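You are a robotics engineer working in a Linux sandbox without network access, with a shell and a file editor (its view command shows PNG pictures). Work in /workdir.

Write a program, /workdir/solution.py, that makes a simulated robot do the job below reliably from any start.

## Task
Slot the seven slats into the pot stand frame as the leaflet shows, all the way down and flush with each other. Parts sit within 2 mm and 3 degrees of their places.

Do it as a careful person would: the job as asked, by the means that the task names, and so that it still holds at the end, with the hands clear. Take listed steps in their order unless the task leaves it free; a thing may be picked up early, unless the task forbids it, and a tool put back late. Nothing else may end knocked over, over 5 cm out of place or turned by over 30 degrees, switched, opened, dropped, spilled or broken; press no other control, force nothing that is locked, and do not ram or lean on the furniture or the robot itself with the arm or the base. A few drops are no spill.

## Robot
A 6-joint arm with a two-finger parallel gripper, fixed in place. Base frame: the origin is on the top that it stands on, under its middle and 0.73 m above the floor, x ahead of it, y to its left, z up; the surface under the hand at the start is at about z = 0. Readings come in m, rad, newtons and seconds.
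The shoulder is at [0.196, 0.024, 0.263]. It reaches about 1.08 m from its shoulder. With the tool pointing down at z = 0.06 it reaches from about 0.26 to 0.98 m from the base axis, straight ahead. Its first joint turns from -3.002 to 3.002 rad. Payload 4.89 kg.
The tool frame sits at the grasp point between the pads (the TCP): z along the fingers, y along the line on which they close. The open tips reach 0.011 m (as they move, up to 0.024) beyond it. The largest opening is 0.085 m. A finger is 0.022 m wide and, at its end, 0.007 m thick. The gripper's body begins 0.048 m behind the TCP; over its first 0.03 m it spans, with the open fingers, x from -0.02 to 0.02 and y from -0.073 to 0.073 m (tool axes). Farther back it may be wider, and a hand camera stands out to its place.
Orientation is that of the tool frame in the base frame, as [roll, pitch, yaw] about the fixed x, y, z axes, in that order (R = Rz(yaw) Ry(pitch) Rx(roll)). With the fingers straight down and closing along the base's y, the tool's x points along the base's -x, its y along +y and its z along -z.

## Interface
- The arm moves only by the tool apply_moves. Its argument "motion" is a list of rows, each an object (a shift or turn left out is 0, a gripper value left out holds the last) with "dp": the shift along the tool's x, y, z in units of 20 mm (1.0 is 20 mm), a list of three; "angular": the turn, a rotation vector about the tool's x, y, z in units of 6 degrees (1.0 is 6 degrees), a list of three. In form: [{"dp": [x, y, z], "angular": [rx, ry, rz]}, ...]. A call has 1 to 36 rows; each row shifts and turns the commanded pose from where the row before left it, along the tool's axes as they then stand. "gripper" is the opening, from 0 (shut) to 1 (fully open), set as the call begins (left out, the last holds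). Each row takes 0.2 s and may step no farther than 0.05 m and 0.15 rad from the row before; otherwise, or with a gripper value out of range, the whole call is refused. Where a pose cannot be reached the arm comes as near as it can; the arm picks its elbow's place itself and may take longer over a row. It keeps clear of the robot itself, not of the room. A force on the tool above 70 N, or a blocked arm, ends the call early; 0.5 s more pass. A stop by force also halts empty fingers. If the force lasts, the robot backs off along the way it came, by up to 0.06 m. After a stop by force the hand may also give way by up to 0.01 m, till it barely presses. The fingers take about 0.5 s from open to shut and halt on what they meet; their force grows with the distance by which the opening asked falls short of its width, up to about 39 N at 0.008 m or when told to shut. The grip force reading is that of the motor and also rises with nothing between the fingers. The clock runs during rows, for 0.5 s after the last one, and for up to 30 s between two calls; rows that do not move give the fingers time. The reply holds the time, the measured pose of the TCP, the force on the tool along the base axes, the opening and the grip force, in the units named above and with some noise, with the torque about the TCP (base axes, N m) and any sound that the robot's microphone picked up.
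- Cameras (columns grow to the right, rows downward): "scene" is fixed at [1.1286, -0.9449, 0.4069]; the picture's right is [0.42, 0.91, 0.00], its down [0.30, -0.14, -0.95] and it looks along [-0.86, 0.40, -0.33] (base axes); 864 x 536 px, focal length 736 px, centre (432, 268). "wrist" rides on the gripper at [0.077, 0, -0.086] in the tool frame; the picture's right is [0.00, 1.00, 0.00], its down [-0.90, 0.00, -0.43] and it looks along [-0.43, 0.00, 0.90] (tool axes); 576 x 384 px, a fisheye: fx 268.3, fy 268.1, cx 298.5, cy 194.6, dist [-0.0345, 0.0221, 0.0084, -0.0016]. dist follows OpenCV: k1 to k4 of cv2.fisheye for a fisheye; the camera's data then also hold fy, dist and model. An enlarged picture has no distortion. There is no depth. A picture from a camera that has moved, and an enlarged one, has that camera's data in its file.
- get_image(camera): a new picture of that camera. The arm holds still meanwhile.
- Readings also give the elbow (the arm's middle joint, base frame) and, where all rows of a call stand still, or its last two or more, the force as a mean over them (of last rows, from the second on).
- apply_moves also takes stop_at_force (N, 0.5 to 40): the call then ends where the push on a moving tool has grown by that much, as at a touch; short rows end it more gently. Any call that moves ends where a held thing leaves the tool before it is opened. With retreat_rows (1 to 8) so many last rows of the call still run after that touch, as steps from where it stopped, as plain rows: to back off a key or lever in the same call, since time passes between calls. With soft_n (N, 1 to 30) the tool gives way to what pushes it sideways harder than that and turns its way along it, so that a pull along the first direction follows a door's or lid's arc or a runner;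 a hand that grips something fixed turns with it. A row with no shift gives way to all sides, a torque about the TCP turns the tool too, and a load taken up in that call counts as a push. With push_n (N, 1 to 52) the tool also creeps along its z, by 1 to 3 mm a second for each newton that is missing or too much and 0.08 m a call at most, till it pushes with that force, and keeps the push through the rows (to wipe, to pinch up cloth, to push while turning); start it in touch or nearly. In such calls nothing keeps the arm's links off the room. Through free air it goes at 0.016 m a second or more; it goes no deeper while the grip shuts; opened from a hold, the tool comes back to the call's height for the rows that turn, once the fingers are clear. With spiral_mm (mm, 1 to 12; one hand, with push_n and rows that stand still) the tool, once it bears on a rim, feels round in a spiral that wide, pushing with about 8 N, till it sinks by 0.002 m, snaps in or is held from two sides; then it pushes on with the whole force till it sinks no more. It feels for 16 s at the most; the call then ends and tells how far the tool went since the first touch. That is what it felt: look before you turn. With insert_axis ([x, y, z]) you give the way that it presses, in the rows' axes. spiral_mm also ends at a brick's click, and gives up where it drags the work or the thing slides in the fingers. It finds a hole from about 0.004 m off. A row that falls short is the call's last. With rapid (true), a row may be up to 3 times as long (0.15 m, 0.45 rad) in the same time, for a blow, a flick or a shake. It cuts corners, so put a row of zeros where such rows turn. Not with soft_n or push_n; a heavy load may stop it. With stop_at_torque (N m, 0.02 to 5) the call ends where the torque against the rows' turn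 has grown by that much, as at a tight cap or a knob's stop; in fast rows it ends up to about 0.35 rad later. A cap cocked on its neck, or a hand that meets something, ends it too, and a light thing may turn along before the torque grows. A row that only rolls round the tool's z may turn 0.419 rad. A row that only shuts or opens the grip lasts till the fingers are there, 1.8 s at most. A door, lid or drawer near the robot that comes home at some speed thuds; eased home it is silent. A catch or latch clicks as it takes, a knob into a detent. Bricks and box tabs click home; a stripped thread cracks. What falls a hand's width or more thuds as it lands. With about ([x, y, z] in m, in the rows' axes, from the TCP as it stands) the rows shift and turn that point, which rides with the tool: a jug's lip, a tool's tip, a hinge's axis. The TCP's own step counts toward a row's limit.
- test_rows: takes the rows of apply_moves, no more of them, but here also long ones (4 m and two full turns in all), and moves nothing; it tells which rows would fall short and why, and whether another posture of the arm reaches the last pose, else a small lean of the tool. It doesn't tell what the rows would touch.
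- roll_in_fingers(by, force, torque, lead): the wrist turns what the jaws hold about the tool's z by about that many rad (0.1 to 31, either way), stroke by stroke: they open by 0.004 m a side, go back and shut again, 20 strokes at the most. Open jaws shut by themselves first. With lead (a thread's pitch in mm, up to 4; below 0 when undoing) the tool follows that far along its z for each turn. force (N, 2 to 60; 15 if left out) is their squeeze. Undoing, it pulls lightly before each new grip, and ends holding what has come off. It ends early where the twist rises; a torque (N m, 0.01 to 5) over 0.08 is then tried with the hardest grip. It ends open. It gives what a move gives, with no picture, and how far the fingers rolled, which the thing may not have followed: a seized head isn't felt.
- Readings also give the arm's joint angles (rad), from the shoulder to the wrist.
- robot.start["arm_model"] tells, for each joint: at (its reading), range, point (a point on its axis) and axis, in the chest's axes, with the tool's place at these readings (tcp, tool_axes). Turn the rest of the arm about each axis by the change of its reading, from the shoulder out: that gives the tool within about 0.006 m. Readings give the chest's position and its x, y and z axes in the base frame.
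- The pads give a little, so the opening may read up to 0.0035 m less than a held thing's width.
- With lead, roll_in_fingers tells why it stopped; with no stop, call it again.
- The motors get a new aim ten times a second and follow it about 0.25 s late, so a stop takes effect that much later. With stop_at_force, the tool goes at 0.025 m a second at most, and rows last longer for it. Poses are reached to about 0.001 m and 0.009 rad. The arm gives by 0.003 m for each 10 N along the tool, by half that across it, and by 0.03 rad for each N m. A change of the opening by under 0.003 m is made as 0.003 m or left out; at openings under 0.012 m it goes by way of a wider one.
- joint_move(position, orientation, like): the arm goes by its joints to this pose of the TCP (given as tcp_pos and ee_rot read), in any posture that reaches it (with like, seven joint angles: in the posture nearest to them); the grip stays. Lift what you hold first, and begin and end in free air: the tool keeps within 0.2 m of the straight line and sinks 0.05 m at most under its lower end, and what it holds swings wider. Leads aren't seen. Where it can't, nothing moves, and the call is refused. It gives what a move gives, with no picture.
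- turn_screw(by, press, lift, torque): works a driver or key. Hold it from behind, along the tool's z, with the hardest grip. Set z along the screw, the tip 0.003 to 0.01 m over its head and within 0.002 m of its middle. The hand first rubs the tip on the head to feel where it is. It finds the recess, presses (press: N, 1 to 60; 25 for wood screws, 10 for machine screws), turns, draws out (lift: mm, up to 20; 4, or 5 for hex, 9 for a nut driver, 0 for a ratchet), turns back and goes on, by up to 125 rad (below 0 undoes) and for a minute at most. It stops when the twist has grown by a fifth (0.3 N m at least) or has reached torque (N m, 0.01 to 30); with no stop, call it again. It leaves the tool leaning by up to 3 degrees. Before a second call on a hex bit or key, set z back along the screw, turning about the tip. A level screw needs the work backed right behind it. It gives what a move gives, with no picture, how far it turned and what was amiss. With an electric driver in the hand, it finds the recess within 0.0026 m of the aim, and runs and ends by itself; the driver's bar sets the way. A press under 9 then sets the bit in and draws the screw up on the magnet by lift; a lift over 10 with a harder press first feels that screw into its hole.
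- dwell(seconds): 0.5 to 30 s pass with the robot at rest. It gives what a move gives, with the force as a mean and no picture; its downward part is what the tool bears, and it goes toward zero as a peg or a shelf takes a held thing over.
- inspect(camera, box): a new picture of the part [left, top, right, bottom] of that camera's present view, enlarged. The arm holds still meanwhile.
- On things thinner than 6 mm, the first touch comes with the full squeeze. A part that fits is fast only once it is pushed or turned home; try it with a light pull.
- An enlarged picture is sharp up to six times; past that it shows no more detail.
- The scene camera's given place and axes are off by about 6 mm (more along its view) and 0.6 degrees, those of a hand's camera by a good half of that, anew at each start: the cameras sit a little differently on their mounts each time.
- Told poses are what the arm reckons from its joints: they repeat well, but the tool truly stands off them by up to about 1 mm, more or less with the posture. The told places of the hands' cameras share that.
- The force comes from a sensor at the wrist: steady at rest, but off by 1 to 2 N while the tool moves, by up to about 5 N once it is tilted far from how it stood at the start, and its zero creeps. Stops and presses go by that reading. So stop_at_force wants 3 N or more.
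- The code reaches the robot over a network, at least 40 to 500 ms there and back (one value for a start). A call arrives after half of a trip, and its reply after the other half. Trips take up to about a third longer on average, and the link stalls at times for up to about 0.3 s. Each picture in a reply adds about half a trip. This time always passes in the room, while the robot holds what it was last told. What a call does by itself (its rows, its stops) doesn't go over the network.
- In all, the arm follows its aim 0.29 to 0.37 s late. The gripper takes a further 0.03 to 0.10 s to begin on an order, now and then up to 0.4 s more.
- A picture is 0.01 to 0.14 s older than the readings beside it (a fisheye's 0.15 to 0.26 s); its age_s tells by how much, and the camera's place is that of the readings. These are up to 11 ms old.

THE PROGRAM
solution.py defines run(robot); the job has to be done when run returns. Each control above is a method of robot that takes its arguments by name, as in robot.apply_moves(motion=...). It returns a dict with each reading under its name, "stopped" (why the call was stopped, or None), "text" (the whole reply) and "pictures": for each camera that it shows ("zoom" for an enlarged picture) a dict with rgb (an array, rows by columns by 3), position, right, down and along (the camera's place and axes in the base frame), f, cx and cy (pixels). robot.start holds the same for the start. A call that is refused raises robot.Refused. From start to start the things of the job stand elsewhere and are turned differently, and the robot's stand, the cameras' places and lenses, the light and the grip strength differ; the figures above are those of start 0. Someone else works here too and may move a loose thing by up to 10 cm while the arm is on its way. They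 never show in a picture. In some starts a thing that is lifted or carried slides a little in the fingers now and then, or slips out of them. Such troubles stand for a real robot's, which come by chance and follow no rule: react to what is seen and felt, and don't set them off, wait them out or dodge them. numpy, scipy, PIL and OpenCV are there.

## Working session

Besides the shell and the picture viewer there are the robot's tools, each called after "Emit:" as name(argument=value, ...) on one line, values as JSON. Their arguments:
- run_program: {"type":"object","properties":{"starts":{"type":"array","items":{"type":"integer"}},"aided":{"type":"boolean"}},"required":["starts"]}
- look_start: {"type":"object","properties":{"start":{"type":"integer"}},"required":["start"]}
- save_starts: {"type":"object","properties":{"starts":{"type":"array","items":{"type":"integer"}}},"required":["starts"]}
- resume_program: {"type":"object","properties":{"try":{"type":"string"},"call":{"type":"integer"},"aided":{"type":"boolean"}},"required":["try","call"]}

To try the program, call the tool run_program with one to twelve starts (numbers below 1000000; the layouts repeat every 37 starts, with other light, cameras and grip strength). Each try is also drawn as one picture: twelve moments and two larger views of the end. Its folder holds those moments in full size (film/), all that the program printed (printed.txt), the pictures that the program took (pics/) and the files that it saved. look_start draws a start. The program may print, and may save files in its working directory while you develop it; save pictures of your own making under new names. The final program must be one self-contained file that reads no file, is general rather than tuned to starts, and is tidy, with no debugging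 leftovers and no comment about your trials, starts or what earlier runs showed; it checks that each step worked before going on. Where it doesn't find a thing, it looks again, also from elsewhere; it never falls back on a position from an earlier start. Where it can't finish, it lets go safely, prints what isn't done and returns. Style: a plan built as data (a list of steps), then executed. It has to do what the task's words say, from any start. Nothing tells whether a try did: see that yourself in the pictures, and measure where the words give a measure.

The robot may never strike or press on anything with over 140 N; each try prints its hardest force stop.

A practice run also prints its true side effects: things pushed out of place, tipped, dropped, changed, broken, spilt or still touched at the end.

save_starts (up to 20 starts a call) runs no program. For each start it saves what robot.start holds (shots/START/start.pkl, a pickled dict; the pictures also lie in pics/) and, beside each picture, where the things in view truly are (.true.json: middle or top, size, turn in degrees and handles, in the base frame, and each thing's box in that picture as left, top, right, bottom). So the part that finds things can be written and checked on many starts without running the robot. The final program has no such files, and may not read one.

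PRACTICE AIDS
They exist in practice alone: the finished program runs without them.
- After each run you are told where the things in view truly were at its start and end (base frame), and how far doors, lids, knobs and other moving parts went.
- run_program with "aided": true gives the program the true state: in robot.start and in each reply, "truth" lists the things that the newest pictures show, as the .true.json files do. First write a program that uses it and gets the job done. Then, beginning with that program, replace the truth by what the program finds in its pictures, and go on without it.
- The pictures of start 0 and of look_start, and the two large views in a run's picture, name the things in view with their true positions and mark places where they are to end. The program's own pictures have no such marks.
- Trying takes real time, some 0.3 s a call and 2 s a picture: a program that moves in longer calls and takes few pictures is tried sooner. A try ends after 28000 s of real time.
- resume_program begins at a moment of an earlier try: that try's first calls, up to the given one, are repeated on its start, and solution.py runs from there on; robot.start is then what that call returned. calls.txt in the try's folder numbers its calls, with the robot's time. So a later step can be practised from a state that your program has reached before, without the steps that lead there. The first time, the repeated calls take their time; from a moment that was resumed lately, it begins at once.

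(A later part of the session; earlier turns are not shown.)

View /workdir/viz/m0.png

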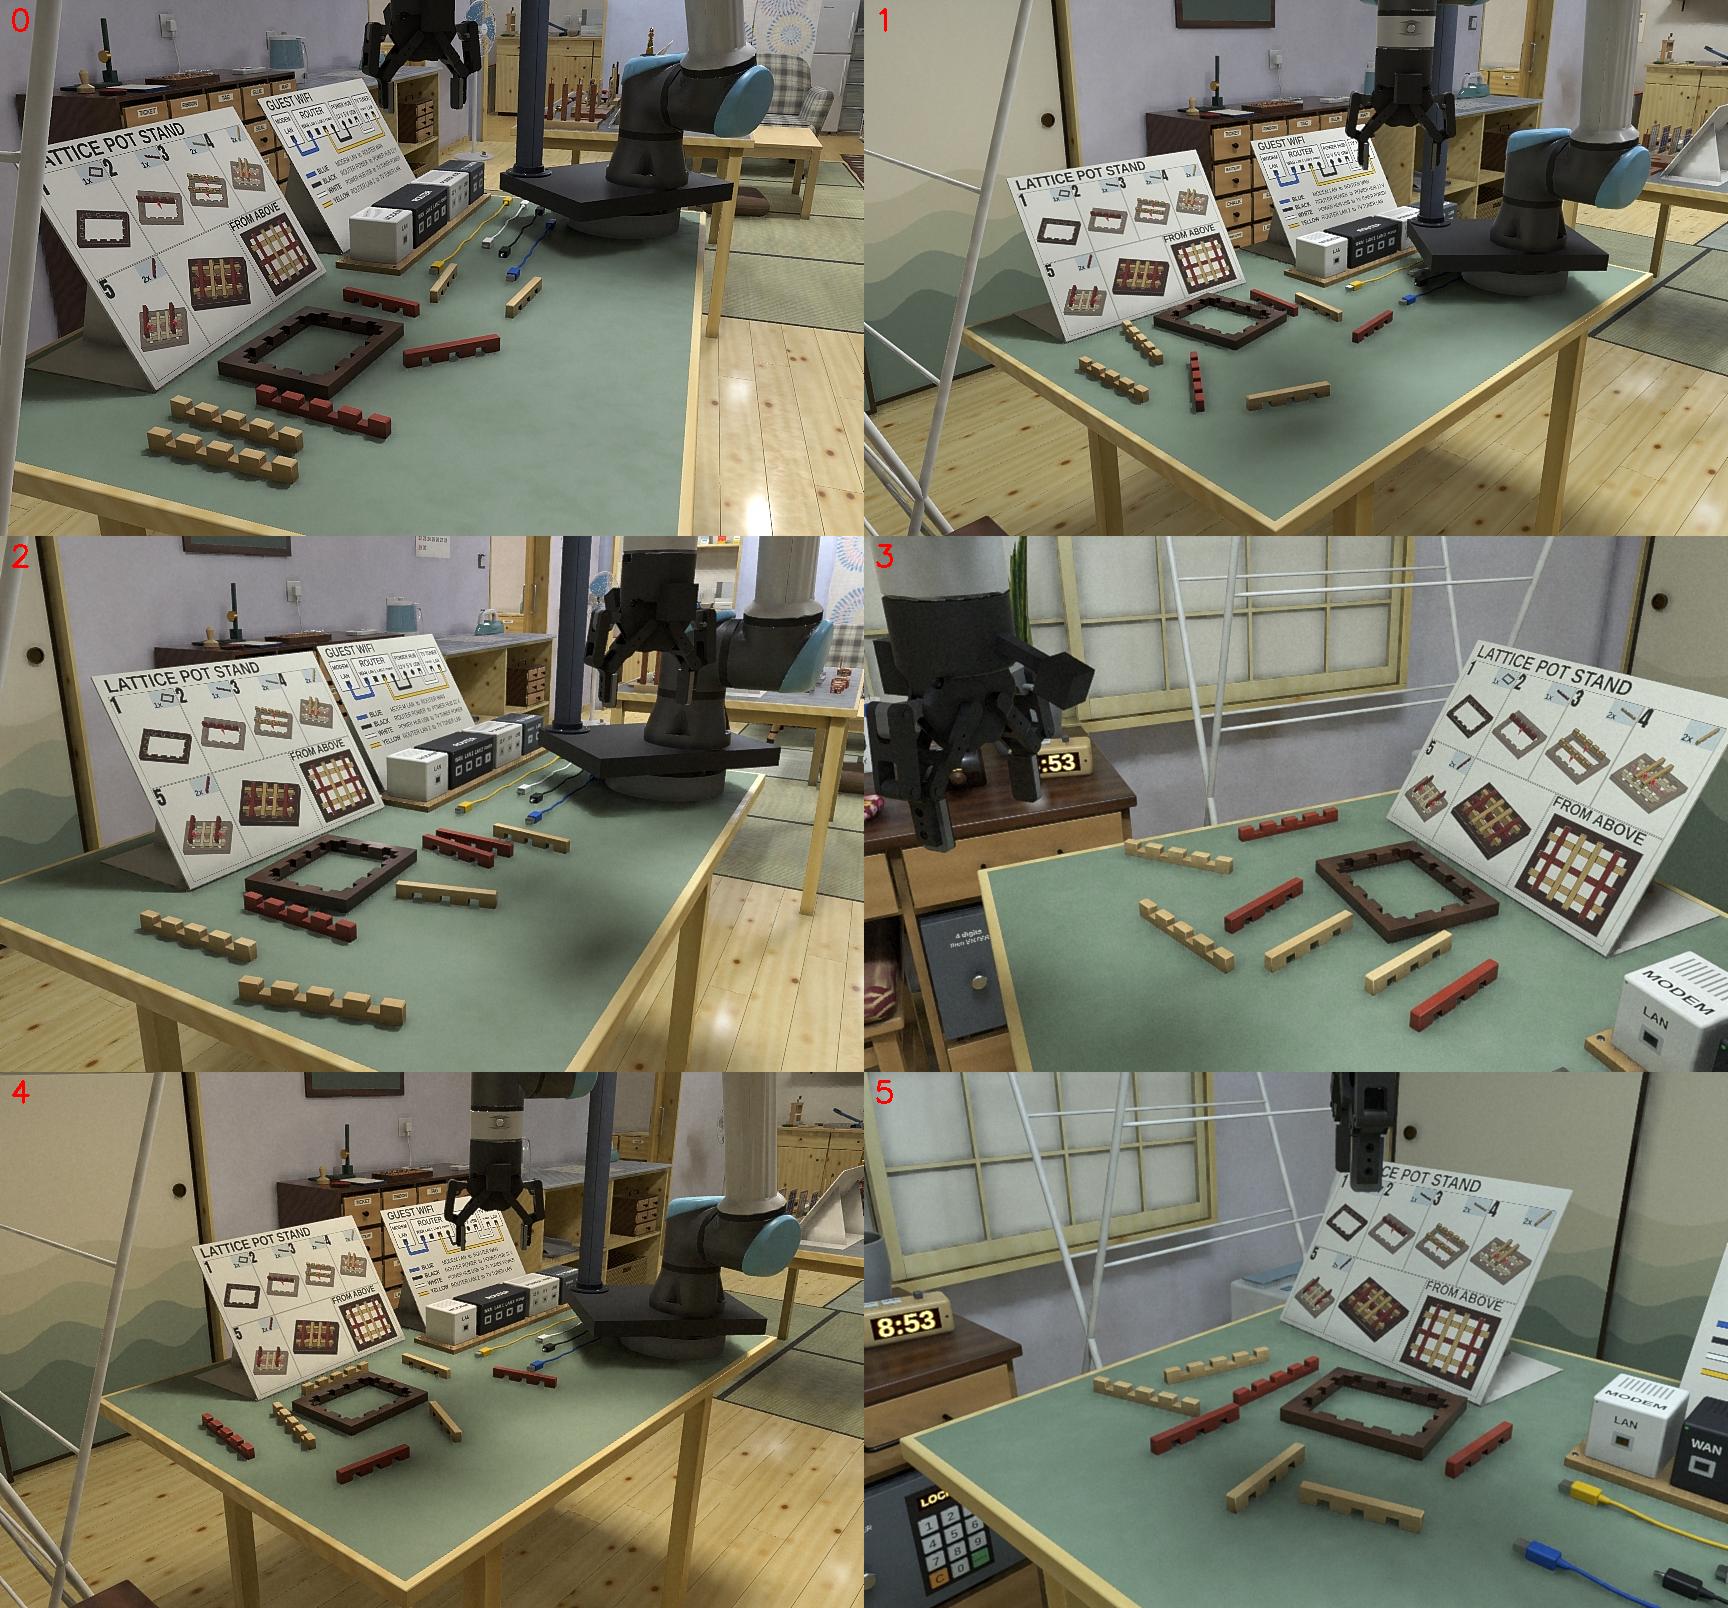

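View /workdir/viz/m6.png

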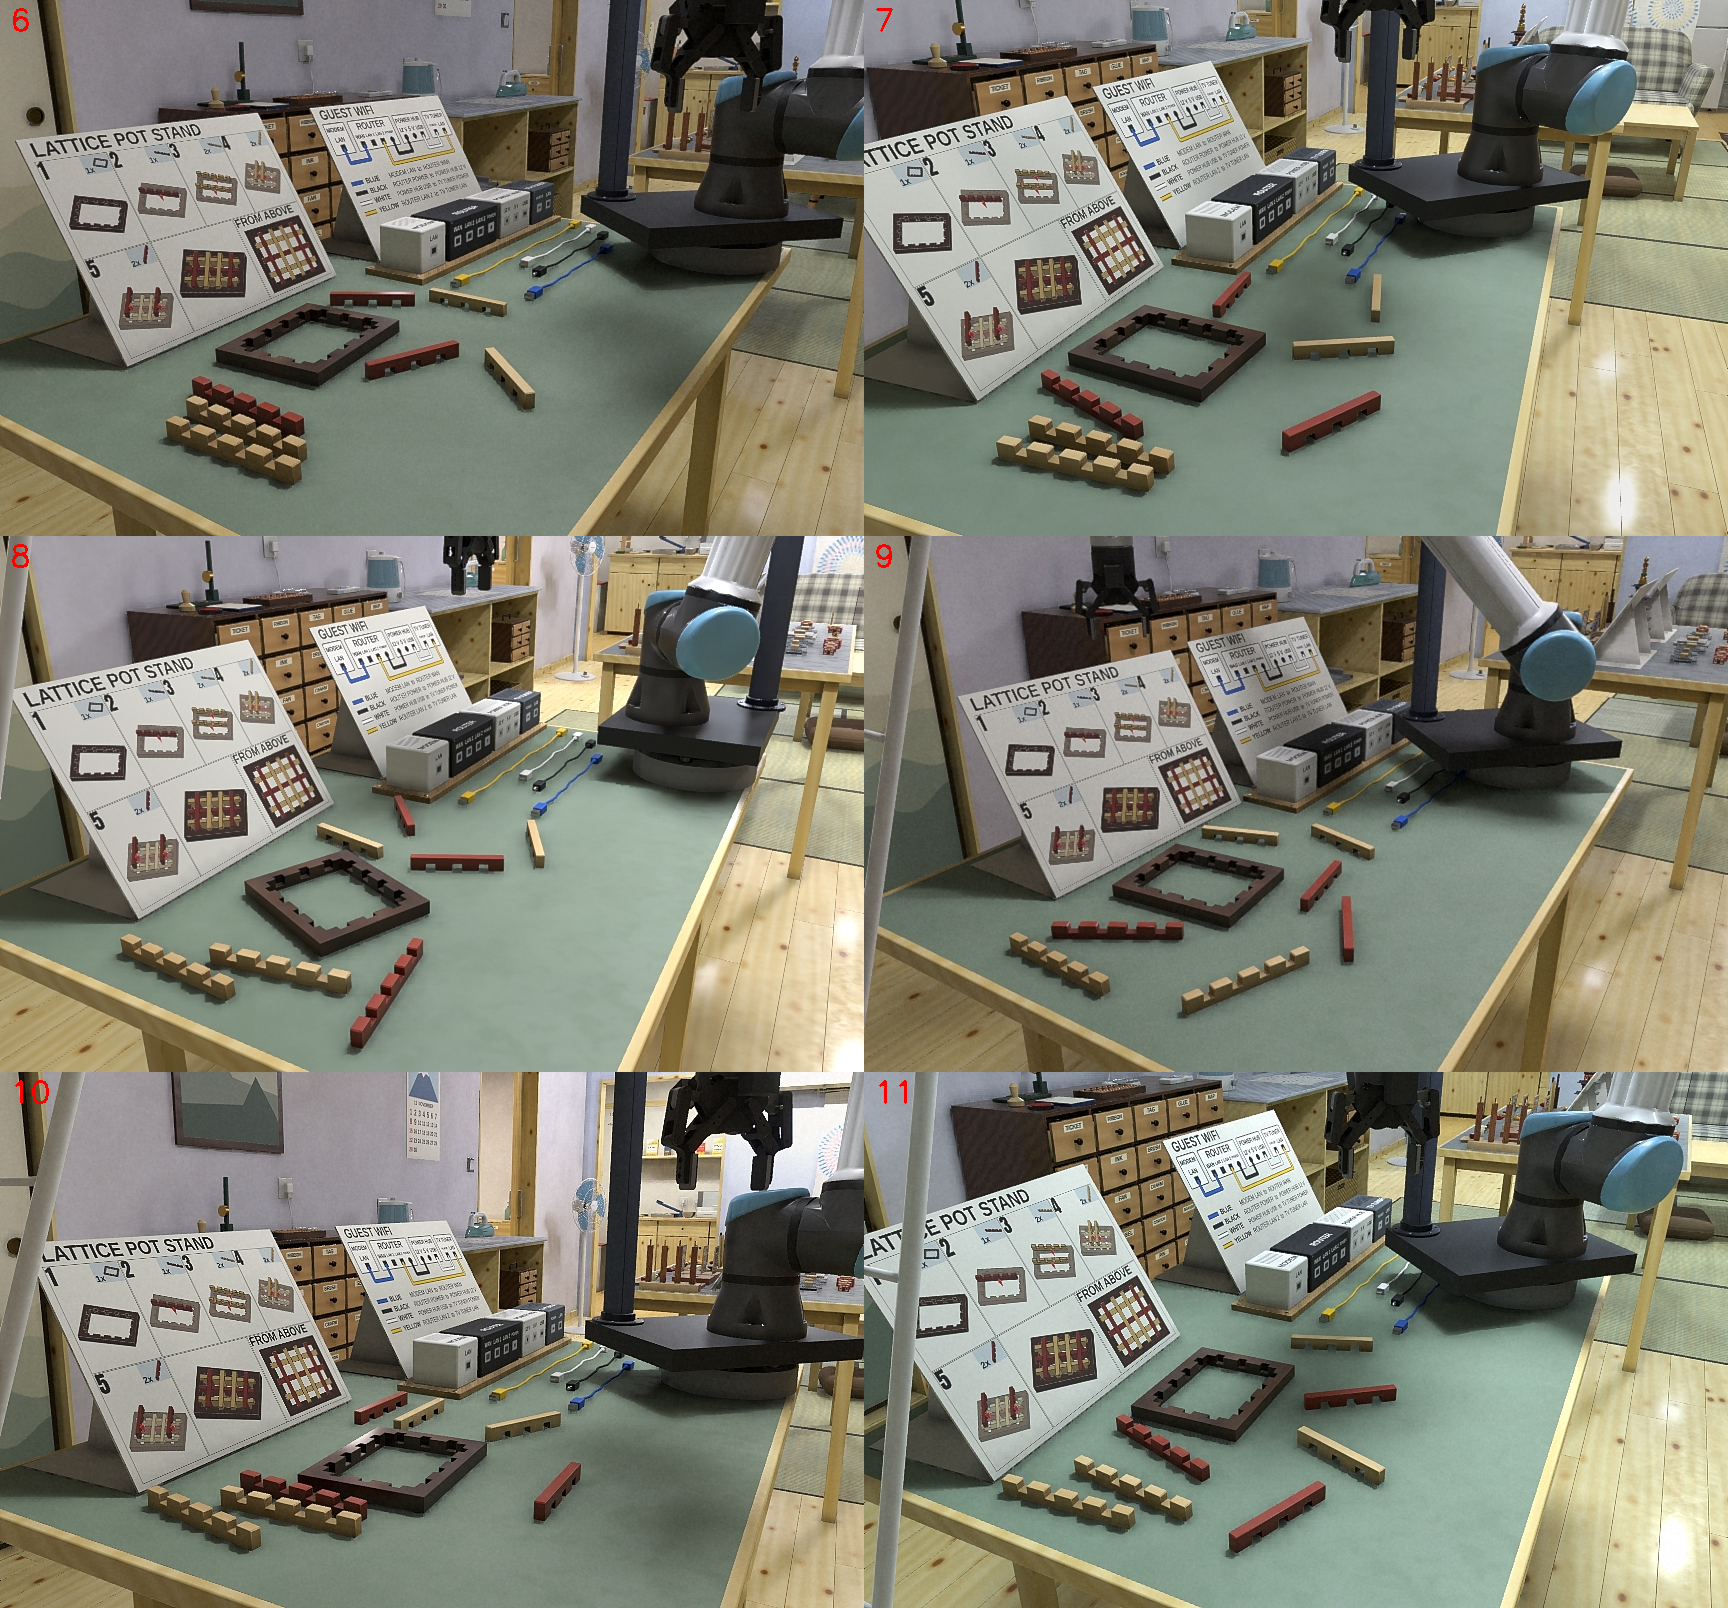

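View /workdir/viz/m18.png

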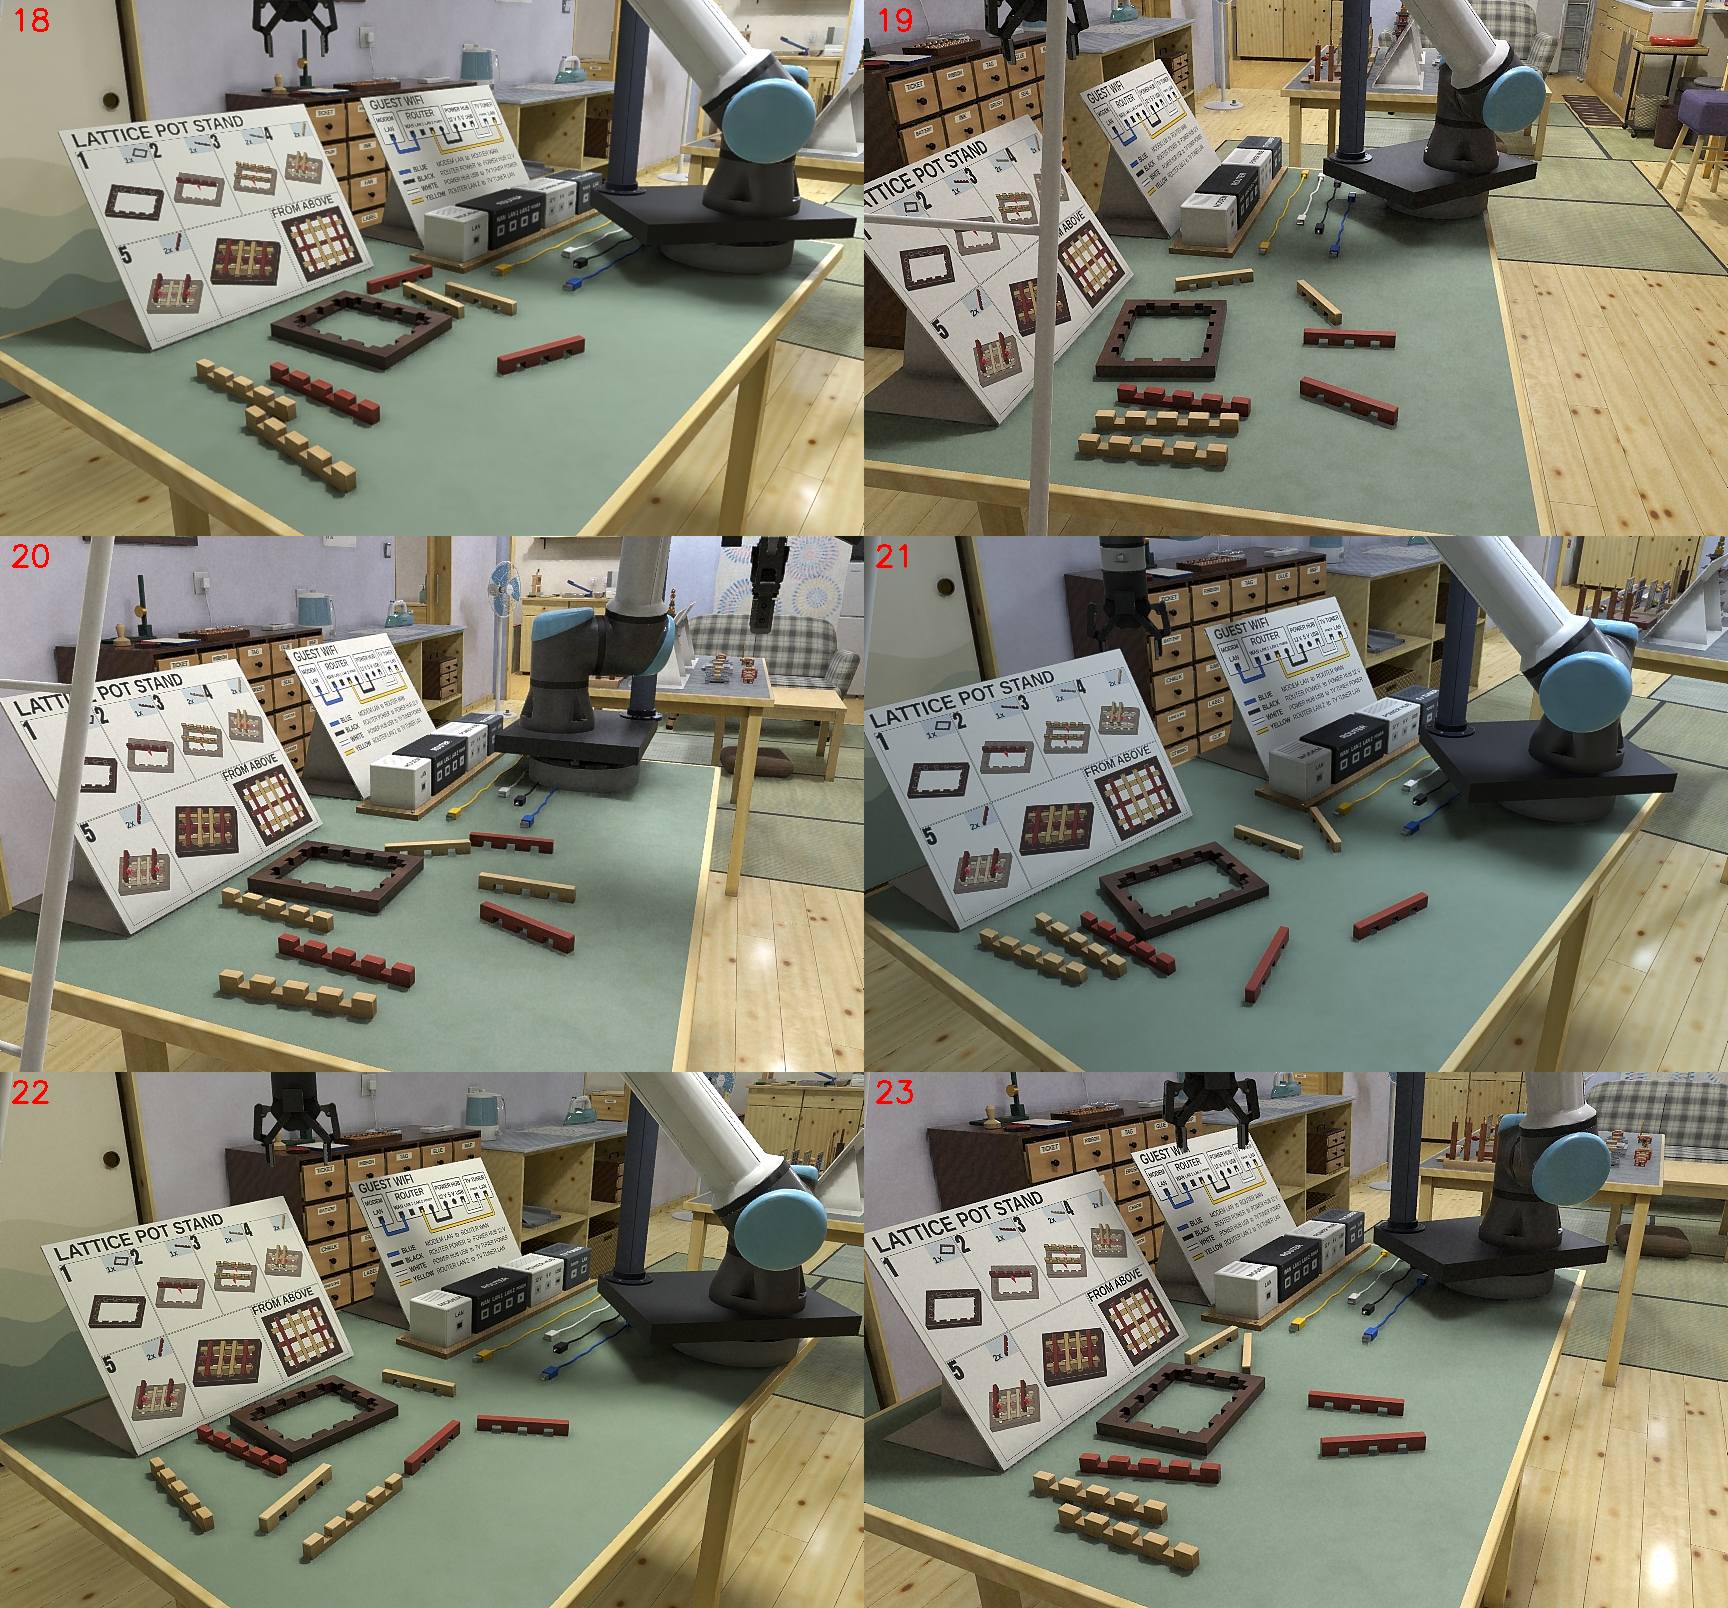

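```bash
cd /workdir; cat > lib0.py <<'EOF'
import numpy as np, pickle, json
from scipy.spatial.transform import Rotation as Rot
def pose(r):
    return np.array(r['tcp_pos'],float), Rot.from_euler('xyz',r['ee_rot']).as_matrix()
def down(yaw):
    c,s=np.cos(yaw),np.sin(yaw)
    return np.array([[c,s,0],[s,-c,0],[0,0,-1.]])
def rows(p,R,p1,R1,step=0.04,turn=0.13):
    rv=Rot.from_matrix(R.T@R1).as_rotvec()
    n=int(max(1,np.ceil(np.linalg.norm(p1-p)/step),np.ceil(np.linalg.norm(rv)/turn)))
    out=[];dR=Rot.from_rotvec(rv/n).as_matrix()
    for i in range(n):
        out.append({'dp':list(R.T@(p1-p)/n/0.02),'angular':list(rv/n/np.radians(6))}); R=R@dR
    return out
class Arm:
    def __init__(s,robot): s.robot=robot; s.r=robot.start
    def go(s,p1,R1=None,step=0.04,**k):
        p,R=pose(s.r)
        if R1 is None: R1=R
        s.r=s.robot.apply_moves(motion=rows(p,R,np.array(p1,float),R1,step),**k)
        p,R=pose(s.r)
        print('go err',np.round((p-p1)*1000,2),np.round(np.degrees(Rot.from_matrix(R@R1.T).as_rotvec()),2),s.r['stopped'],s.r['ft_force'],s.r['width'],s.r['clock'])
        return s.r
EOF
cat lib0.py > solution.py; cat >> solution.py <<'EOF'
def run(robot):
    a=Arm(robot)
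    T={}
    for t in robot.start['truth']: print(t)
    r=robot.inspect(camera='scene',box=[20,100,340,400]); print(r['text']); print({k:v for k,v in r['pictures']['zoom'].items() if k!='rgb'}, r['pictures']['zoom']['rgb'].shape)
    r=robot.inspect(camera='scene',box=[210,290,410,410])
    r=robot.inspect(camera='scene',box=[250,370,400,450])
    r=robot.inspect(camera='scene',box=[380,310,524,400])
    f=np.array([0.314,-0.728,0.02]); yaw=np.radians(131)
    R=down(yaw)
    r=a.go([0.33,-0.68,0.25],R); print(r['text']); print(r.keys(), r['pictures'].keys())
    r=a.go(f+[0,0,0.12]-0.01*R[:,0],R)
    r=robot.get_image(camera='wrist');print(r['text'])
    r=robot.inspect(camera='wrist',box=[150,40,450,280]); print({k:v for k,v in r['pictures']['zoom'].items() if k!='rgb'}, r['pictures']['zoom']['rgb'].shape)
    r=robot.inspect(camera='wrist',box=[240,60,336,124]); print({k:v for k,v in r['pictures']['zoom'].items() if k!='rgb'}, r['pictures']['zoom']['rgb'].shape)
    r=robot.inspect(camera='wrist',box=[160,120,256,184]); print({k:v for k,v in r['pictures']['zoom'].items() if k!='rgb'}, r['pictures']['zoom']['rgb'].shape)
    print(r.get('truth'))
EOF
```

```text
(no output)
```

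Emit:
run_program(starts=[0], aided=true)

```text
start 0: the program ran to its end; ended at 11 s after 10 calls; force stops 0; side effects: none; picture: runs/004_start0/film.png
truly, at the start (base frame, m): pot stand frame middle [0.314, -0.728, 0.01], turned 131.0 degrees; long pale slat middle [0.449, -0.855, 0.01], turned -141.0 degrees; long red slat middle [0.463, -0.767, 0.01], turned -141.0 degrees; long pale slat middle [0.5, -0.878, 0.01], turned -136.0 degrees; short red slat middle [0.205, -0.599, 0.01], turned 34.0 degrees; short pale slat middle [0.172, -0.481, 0.01], turned 140.0 degrees; short pale slat middle [0.278, -0.401, 0.01], turned -51.0 degrees; short red slat middle [0.394, -0.578, 0.01], turned 87.0 degrees; yellow network plug middle [0.099, -0.458, 0.007], turned -135.0 degrees; blue network plug middle [0.181, -0.362, 0.007], turned -135.0 degrees; pot stand leaflet middle [0.115, -0.842, 0.133], turned 136.0 degrees; black round plug middle [0.075, -0.316, 0.007], turned -135.0 degrees
truly, at the end (base frame, m): pot stand frame middle [0.314, -0.728, 0.01], turned 131.0 degrees; long pale slat middle [0.449, -0.855, 0.01], turned -141.0 degrees; long red slat middle [0.463, -0.767, 0.01], turned -141.0 degrees; long pale slat middle [0.5, -0.878, 0.01], turned -136.0 degrees; short red slat middle [0.205, -0.599, 0.01], turned 34.0 degrees; short pale slat middle [0.172, -0.481, 0.01], turned 140.0 degrees; short pale slat middle [0.278, -0.401, 0.01], turned -51.0 degrees; short red slat middle [0.394, -0.578, 0.01], turned 87.0 degrees; pot stand leaflet middle [0.115, -0.842, 0.133], turned 136.0 degrees; yellow network plug middle [0.099, -0.458, 0.007], turned -135.0 degrees; blue network plug middle [0.181, -0.362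, 0.007], turned -135.0 degrees
 'chest position', 'chest axes', 'truth', 'pictures']) dict_keys([])
go err [ 0.34 -0.85  0.  ] [ 0.01 -0.27  0.09] None [-0.1, -0.1, 0.3] 0.0853 7.2
taken
{'position': array([ 0.2696, -0.6774,  0.2263]), 'right': array([0.7529, 0.6582, 0.0022]), 'down': array([ 0.5922, -0.6789,  0.434 ]), 'along': array([ 0.2872, -0.3254, -0.9009]), 'f': 392.3, 'cx': 284.1, 'cy': 362.9, 'age_s': 0.228} (576, 576, 3)
{'position': array([ 0.2696, -0.6774,  0.2262]), 'right': array([0.7529, 0.6582, 0.0022]), 'down': array([ 0.5922, -0.6789,  0.434 ]), 'along': array([ 0.2872, -0.3254, -0.9009]), 'f': 1436.8, 'cx': 352.4, 'cy': 887.8, 'age_s': 0.225} (576, 576, 3)
{'position': array([ 0.2696, -0.6774,  0.2262]), 'right': array([0.7529, 0.6582, 0.0022]), 'down': array([ 0.5922, -0.6789,  0.4339]), 'along': array([ 0.2872, -0.3254, -0.9009]), 'f': 1333.9, 'cx': 789.1, 'cy': 527.2, 'age_s': 0.241} (576, 576, 3)
[{'name': 'pot stand frame', 'centre': [0.314, -0.728, 0.01], 'size': [0.188, 0.152, 0.02], 'yaw': 131.0, 'tilt': 0, 'foot_top_z': [0.0, 0.02]}, {'name': 'long pale slat', 'centre': [0.449, -0.855, 0.01], 'size': [0.163, 0.012, 0.02], 'yaw': -141.0, 'tilt': 0, 'foot_top_z': [0.0, 0.02]}, {'name': 'long red slat', 'centre': [0.463, -0.767, 0.01], 'size': [0.163, 0.012, 0.02], 'yaw': -141.0, 'tilt': 0, 'foot_top_z': [0.0, 0.02]}, {'name': 'long pale slat', 'centre': [0.5, -0.878, 0.01], 'size': [0.163, 0.012, 0.02], 'yaw': -136.0, 'tilt': 0, 'foot_top_z': [0.0, 0.02]}, {'name': 'short red slat', 'centre': [0.205, -0.599, 0.01], 'size': [0.127, 0.012, 0.02], 'yaw': 34.0, 'tilt': 0, 'foot_top_z': [0.0, 0.02]}, {'name': 'short pale slat', 'centre': [0.172, -0.481, 0.01], 'size': [0.127, 0.012, 0.02], 'yaw': 140.0, 'tilt': 0, 'foot_top_z': [0.0, 0.02]}, {'name':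 'short pale slat', 'centre': [0.278, -0.401, 0.01], 'size': [0.127, 0.012, 0.02], 'yaw': -51.0, 'tilt': 0, 'foot_top_z': [0.0, 0.02]}, {'name': 'short red slat', 'centre': [0.394, -0.578, 0.01], 'size': [0.127, 0.012, 0.02], 'yaw': 87.0, 'tilt': 0, 'foot_top_z': [0.0, 0.02]}, {'name': 'pot stand leaflet', 'centre': [0.115, -0.842, 0.133], 'size': [0.42, 0.193, 0.265], 'yaw': 136.0, 'tilt': 0, 'foot_top_z': [0.0, 0.265]}, {'name': 'yellow network plug', 'centre': [0.099, -0.458, 0.007], 'size': [0.016, 0.014, 0.051], 'yaw': -135.0, 'tilt': 90, 'foot_top_z': [0.0, 0.014]}, {'name': 'blue network plug', 'centre': [0.181, -0.362, 0.007], 'size': [0.016, 0.014, 0.051], 'yaw': -135.0, 'tilt': 90, 'foot_top_z': [0.0, 0.014]}]
```

```bash
cd /workdir; cat runs/004_start0/printed.txt | cut -c1-400 | tail -32; ls runs/004_start0/ runs/004_start0/pics; cat runs/004_start0/calls.txt | cut -c1-200
```

```text
{'name': 'long red slat', 'centre': [0.463, -0.767, 0.01], 'size': [0.163, 0.012, 0.02], 'yaw': -141.0, 'tilt': 0, 'foot_top_z': [0.0, 0.02]}
{'name': 'long pale slat', 'centre': [0.5, -0.878, 0.01], 'size': [0.163, 0.012, 0.02], 'yaw': -136.0, 'tilt': 0, 'foot_top_z': [0.0, 0.02]}
{'name': 'short red slat', 'centre': [0.205, -0.599, 0.01], 'size': [0.127, 0.012, 0.02], 'yaw': 34.0, 'tilt': 0, 'foot_top_z': [0.0, 0.02]}
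{'name': 'short pale slat', 'centre': [0.172, -0.481, 0.01], 'size': [0.127, 0.012, 0.02], 'yaw': 140.0, 'tilt': 0, 'foot_top_z': [0.0, 0.02]}
{'name': 'short pale slat', 'centre': [0.278, -0.401, 0.01], 'size': [0.127, 0.012, 0.02], 'yaw': -51.0, 'tilt': 0, 'foot_top_z': [0.0, 0.02]}
{'name': 'short red slat', 'centre': [0.394, -0.578, 0.01], 'size': [0.127, 0.012, 0.02], 'yaw': 87.0, 'tilt': 0, 'foot_top_z': [0.0, 0.02]}
{'name': 'yellow network plug', 'centre': [0.099, -0.458, 0.007], 'size': [0.016, 0.014, 0.051], 'yaw': -135.0, 'tilt': 90, 'foot_top_z': [0.0, 0.014]}
{'name': 'blue network plug', 'centre': [0.181, -0.362, 0.007], 'size': [0.016, 0.014, 0.051], 'yaw': -135.0, 'tilt': 90, 'foot_top_z': [0.0, 0.014]}
{'name': 'pot stand leaflet', 'centre': [0.115, -0.842, 0.133], 'size': [0.42, 0.193, 0.265], 'yaw': 136.0, 'tilt': 0, 'foot_top_z': [0.0, 0.265]}
{'name': 'black round plug', 'centre': [0.075, -0.316, 0.007], 'size': [0.016, 0.014, 0.048], 'yaw': -135.0, 'tilt': 90, 'foot_top_z': [0.0, 0.014]}
1.79 times; it has an f, cx and cy of its own
{'position': array([ 1.1286, -0.9449,  0.4069]), 'right': array([0.4244, 0.9055, 0.    ]), 'down': array([ 0.2956, -0.1385, -0.9452]), 'along': array([-0.8559,  0.4012, -0.3264]), 'f': 1315.6, 'cx': 771.8, 'cy': 300.2, 'age_s': 0.043} (536, 864, 3)
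go err [0.1 0.5 0.1] [-0.05  0.23 -0.02] None [-0.1, 0.2, 0.0] 0.0853 5.3
clock: 5.3
tcp_pos: [0.3301, -0.6795, 0.2501]
ee_rot: [-3.138, -0.002, 2.286]
ft_force: [-0.1, 0.2, 0.0]
moment: [0.0, 0.0, 0.01]
width: 0.0853
finger_force: 0.0
joint angles: [-1.375, 0.614, 0.0, 1.262, 1.878, 1.574, -0.52]
elbow: [0.1138, -0.2391, 0.6101]
joints allow a turn about the tool's z of: [3.491, -2.443]
chest position: [-0.0001, -0.0002, 0.2632]
chest axes: [[1.0, 0.0, 0.0], [0.0, 1.0, 0.0], [0.0, 0.0, 1.0]]
dict_keys(['stopped', 'text', 'clock', 'tcp_pos', 'ee_rot', 'ft_force', 'moment', 'width', 'finger_force', 'joint angles', 'elbow', "joints allow a turn about the tool's z of", 'chest position', 'chest axes', 'truth', 'pictures']) dict_keys([])
go err [ 0.34 -0.85  0.  ] [ 0.01 -0.27  0.09] None [-0.1, -0.1, 0.3] 0.0853 7.2
taken
{'position': array([ 0.2696, -0.6774,  0.2263]), 'right': array([0.7529, 0.6582, 0.0022]), 'down': array([ 0.5922, -0.6789,  0.434 ]), 'along': array([ 0.2872, -0.3254, -0.9009]), 'f': 392.3, 'cx': 284.1, 'cy': 362.9, 'age_s': 0.228} (576, 576, 3)
{'position': array([ 0.2696, -0.6774,  0.2262]), 'right': array([0.7529, 0.6582, 0.0022]), 'down': array([ 0.5922, -0.6789,  0.434 ]), 'along': array([ 0.2872, -0.3254, -0.9009]), 'f': 1436.8, 'cx': 352.4, 'cy': 887.8, 'age_s': 0.225} (576, 576, 3)
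{'position': array([ 0.2696, -0.6774,  0.2262]), 'right': array([0.7529, 0.6582, 0.0022]), 'down': array([ 0.5922, -0.6789,  0.4339]), 'along': array([ 0.2872, -0.3254, -0.9009]), 'f': 1333.9, 'cx': 789.1, 'cy': 527.2, 'age_s': 0.241} (576, 576, 3)
[{'name': 'pot stand frame', 'centre': [0.314, -0.728, 0.01], 'size': [0.188, 0.152, 0.02], 'yaw': 131.0, 'tilt': 0, 'foot_top_z': [0.0, 0.02]}, {'name': 'long pale slat', 'centre': [0.449, -0.855, 0.01], 'size': [0.163, 0.012, 0.02], 'yaw': -141.0, 'tilt': 0, 'foot_top_z': [0.0, 0.02]}, {'name': 'long red slat', 'centre': [0.463, -0.767, 0.01], 'size': [0.163, 0.012, 0.02], 'yaw': -141.0, 'tilt':
runs/004_start0/:
calls.txt
film
film.png
pics
printed.txt
solution.py

runs/004_start0/pics:
000_scene.json
000_scene.png
000_wrist.json
000_wrist.png
001_zoom.json
001_zoom.png
002_zoom.json
002_zoom.png
003_zoom.json
003_zoom.png
004_zoom.json
004_zoom.png
008_wrist.json
008_wrist.png
009_zoom.json
009_zoom.png
010_zoom.json
010_zoom.png
011_zoom.json
011_zoom.png
1 0.3 s inspect
2 1.0 s inspect
3 1.7 s inspect
4 2.4 s inspect
5 5.3 s apply_moves
6 7.2 s apply_moves
7 7.8 s get_image
8 8.6 s inspect
9 9.4 s inspect
10 10.2 s inspect
```

View /workdir/runs/004_start0/pics/001_zoom.png

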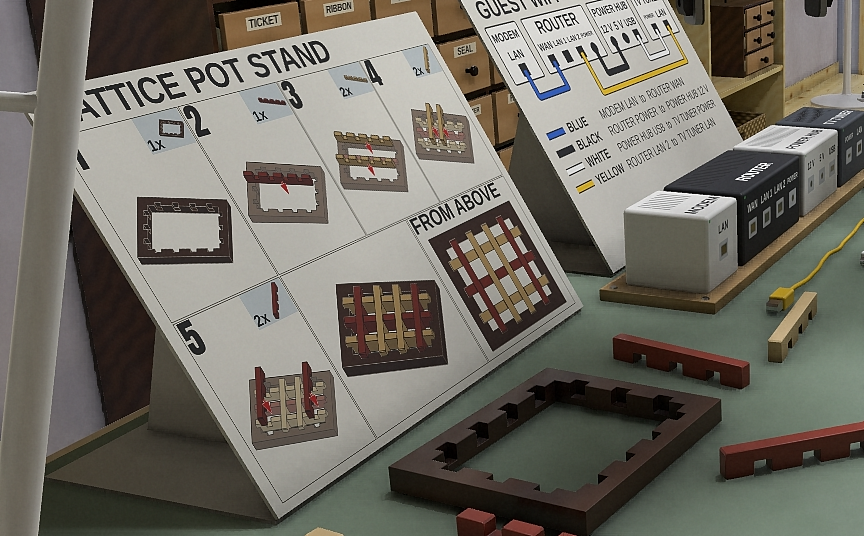

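View /workdir/runs/004_start0/pics/002_zoom.png

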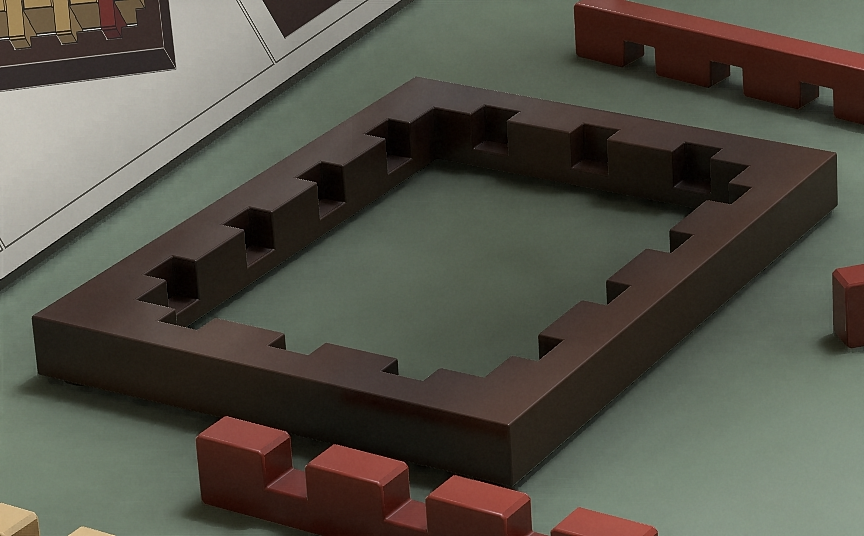

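View /workdir/runs/004_start0/pics/003_zoom.png

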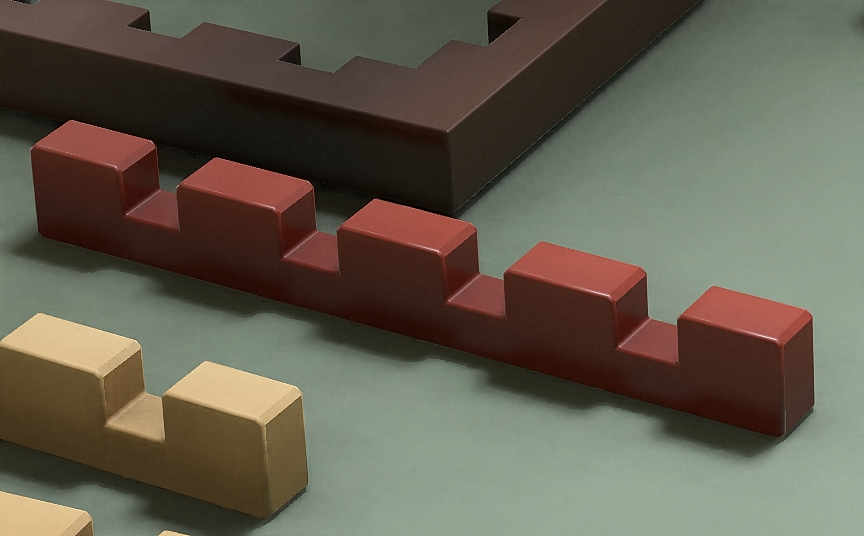

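View /workdir/runs/004_start0/pics/004_zoom.png

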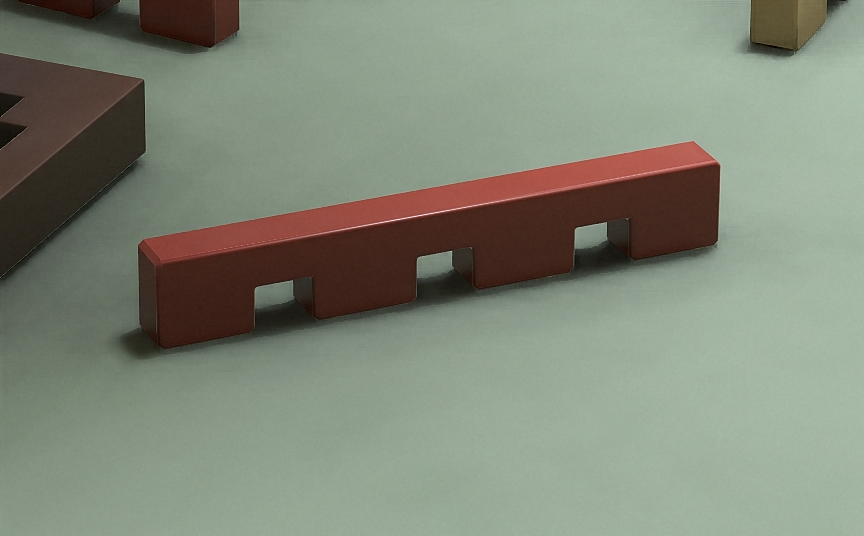

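View /workdir/runs/004_start0/pics/008_wrist.png

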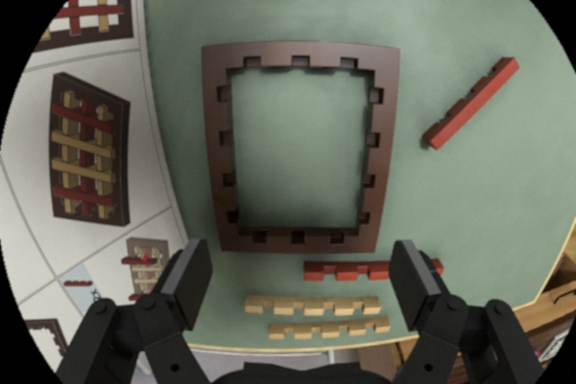

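View /workdir/runs/004_start0/pics/009_zoom.png

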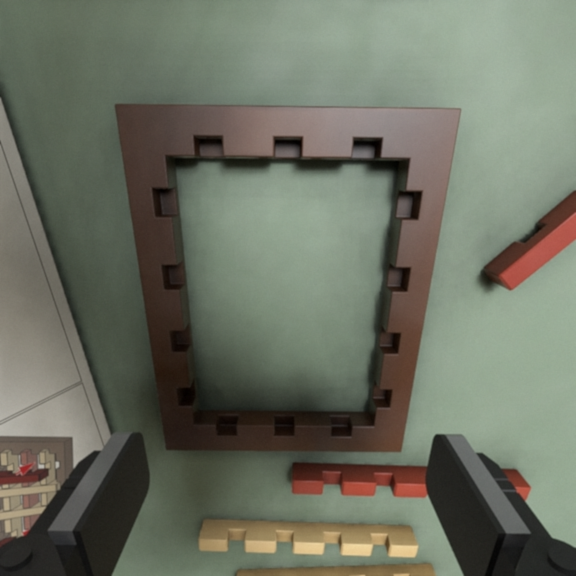

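View /workdir/runs/004_start0/pics/010_zoom.png

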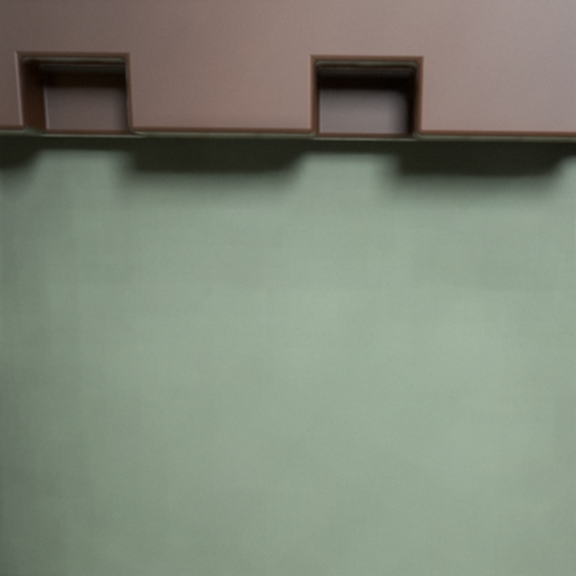

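```bash
cd /workdir; cat > meas.py <<'EOF'
import cv2,json,numpy as np
im=cv2.imread('runs/004_start0/pics/009_zoom.png')
src=np.float32([[115.0,104.3],[460.3,108.2],[401.2,451.2],[165.5,449.5]])
S=6;m=10
dst=np.float32([[m,m],[m+152,m],[m+152,m+188],[m,m+188]])*S
H=cv2.getPerspectiveTransform(src,dst)
o=cv2.warpPerspective(im,H,((152+2*m)*S,(188+2*m)*S),flags=cv2.INTER_CUBIC)
o=(255*(o/255.)**0.6).astype(np.uint8)
for x in (-56,56,-64,64,-6.5,6.5,29.5,42.5,-29.5,-42.5):
    X=int(round((m+76+x)*S)); o[::4,X]=(0,255,255)
for y in (-74,74,-82,82,11.5,24.5,47.5,60.5,-11.5,-24.5,-47.5,-60.5):
    Y=int(round((m+94+y)*S)); o[Y,::4]=(0,255,255)
cv2.imwrite('viz/a.png',o)
EOF
python3 meas.py
```

```text
(no output)
```

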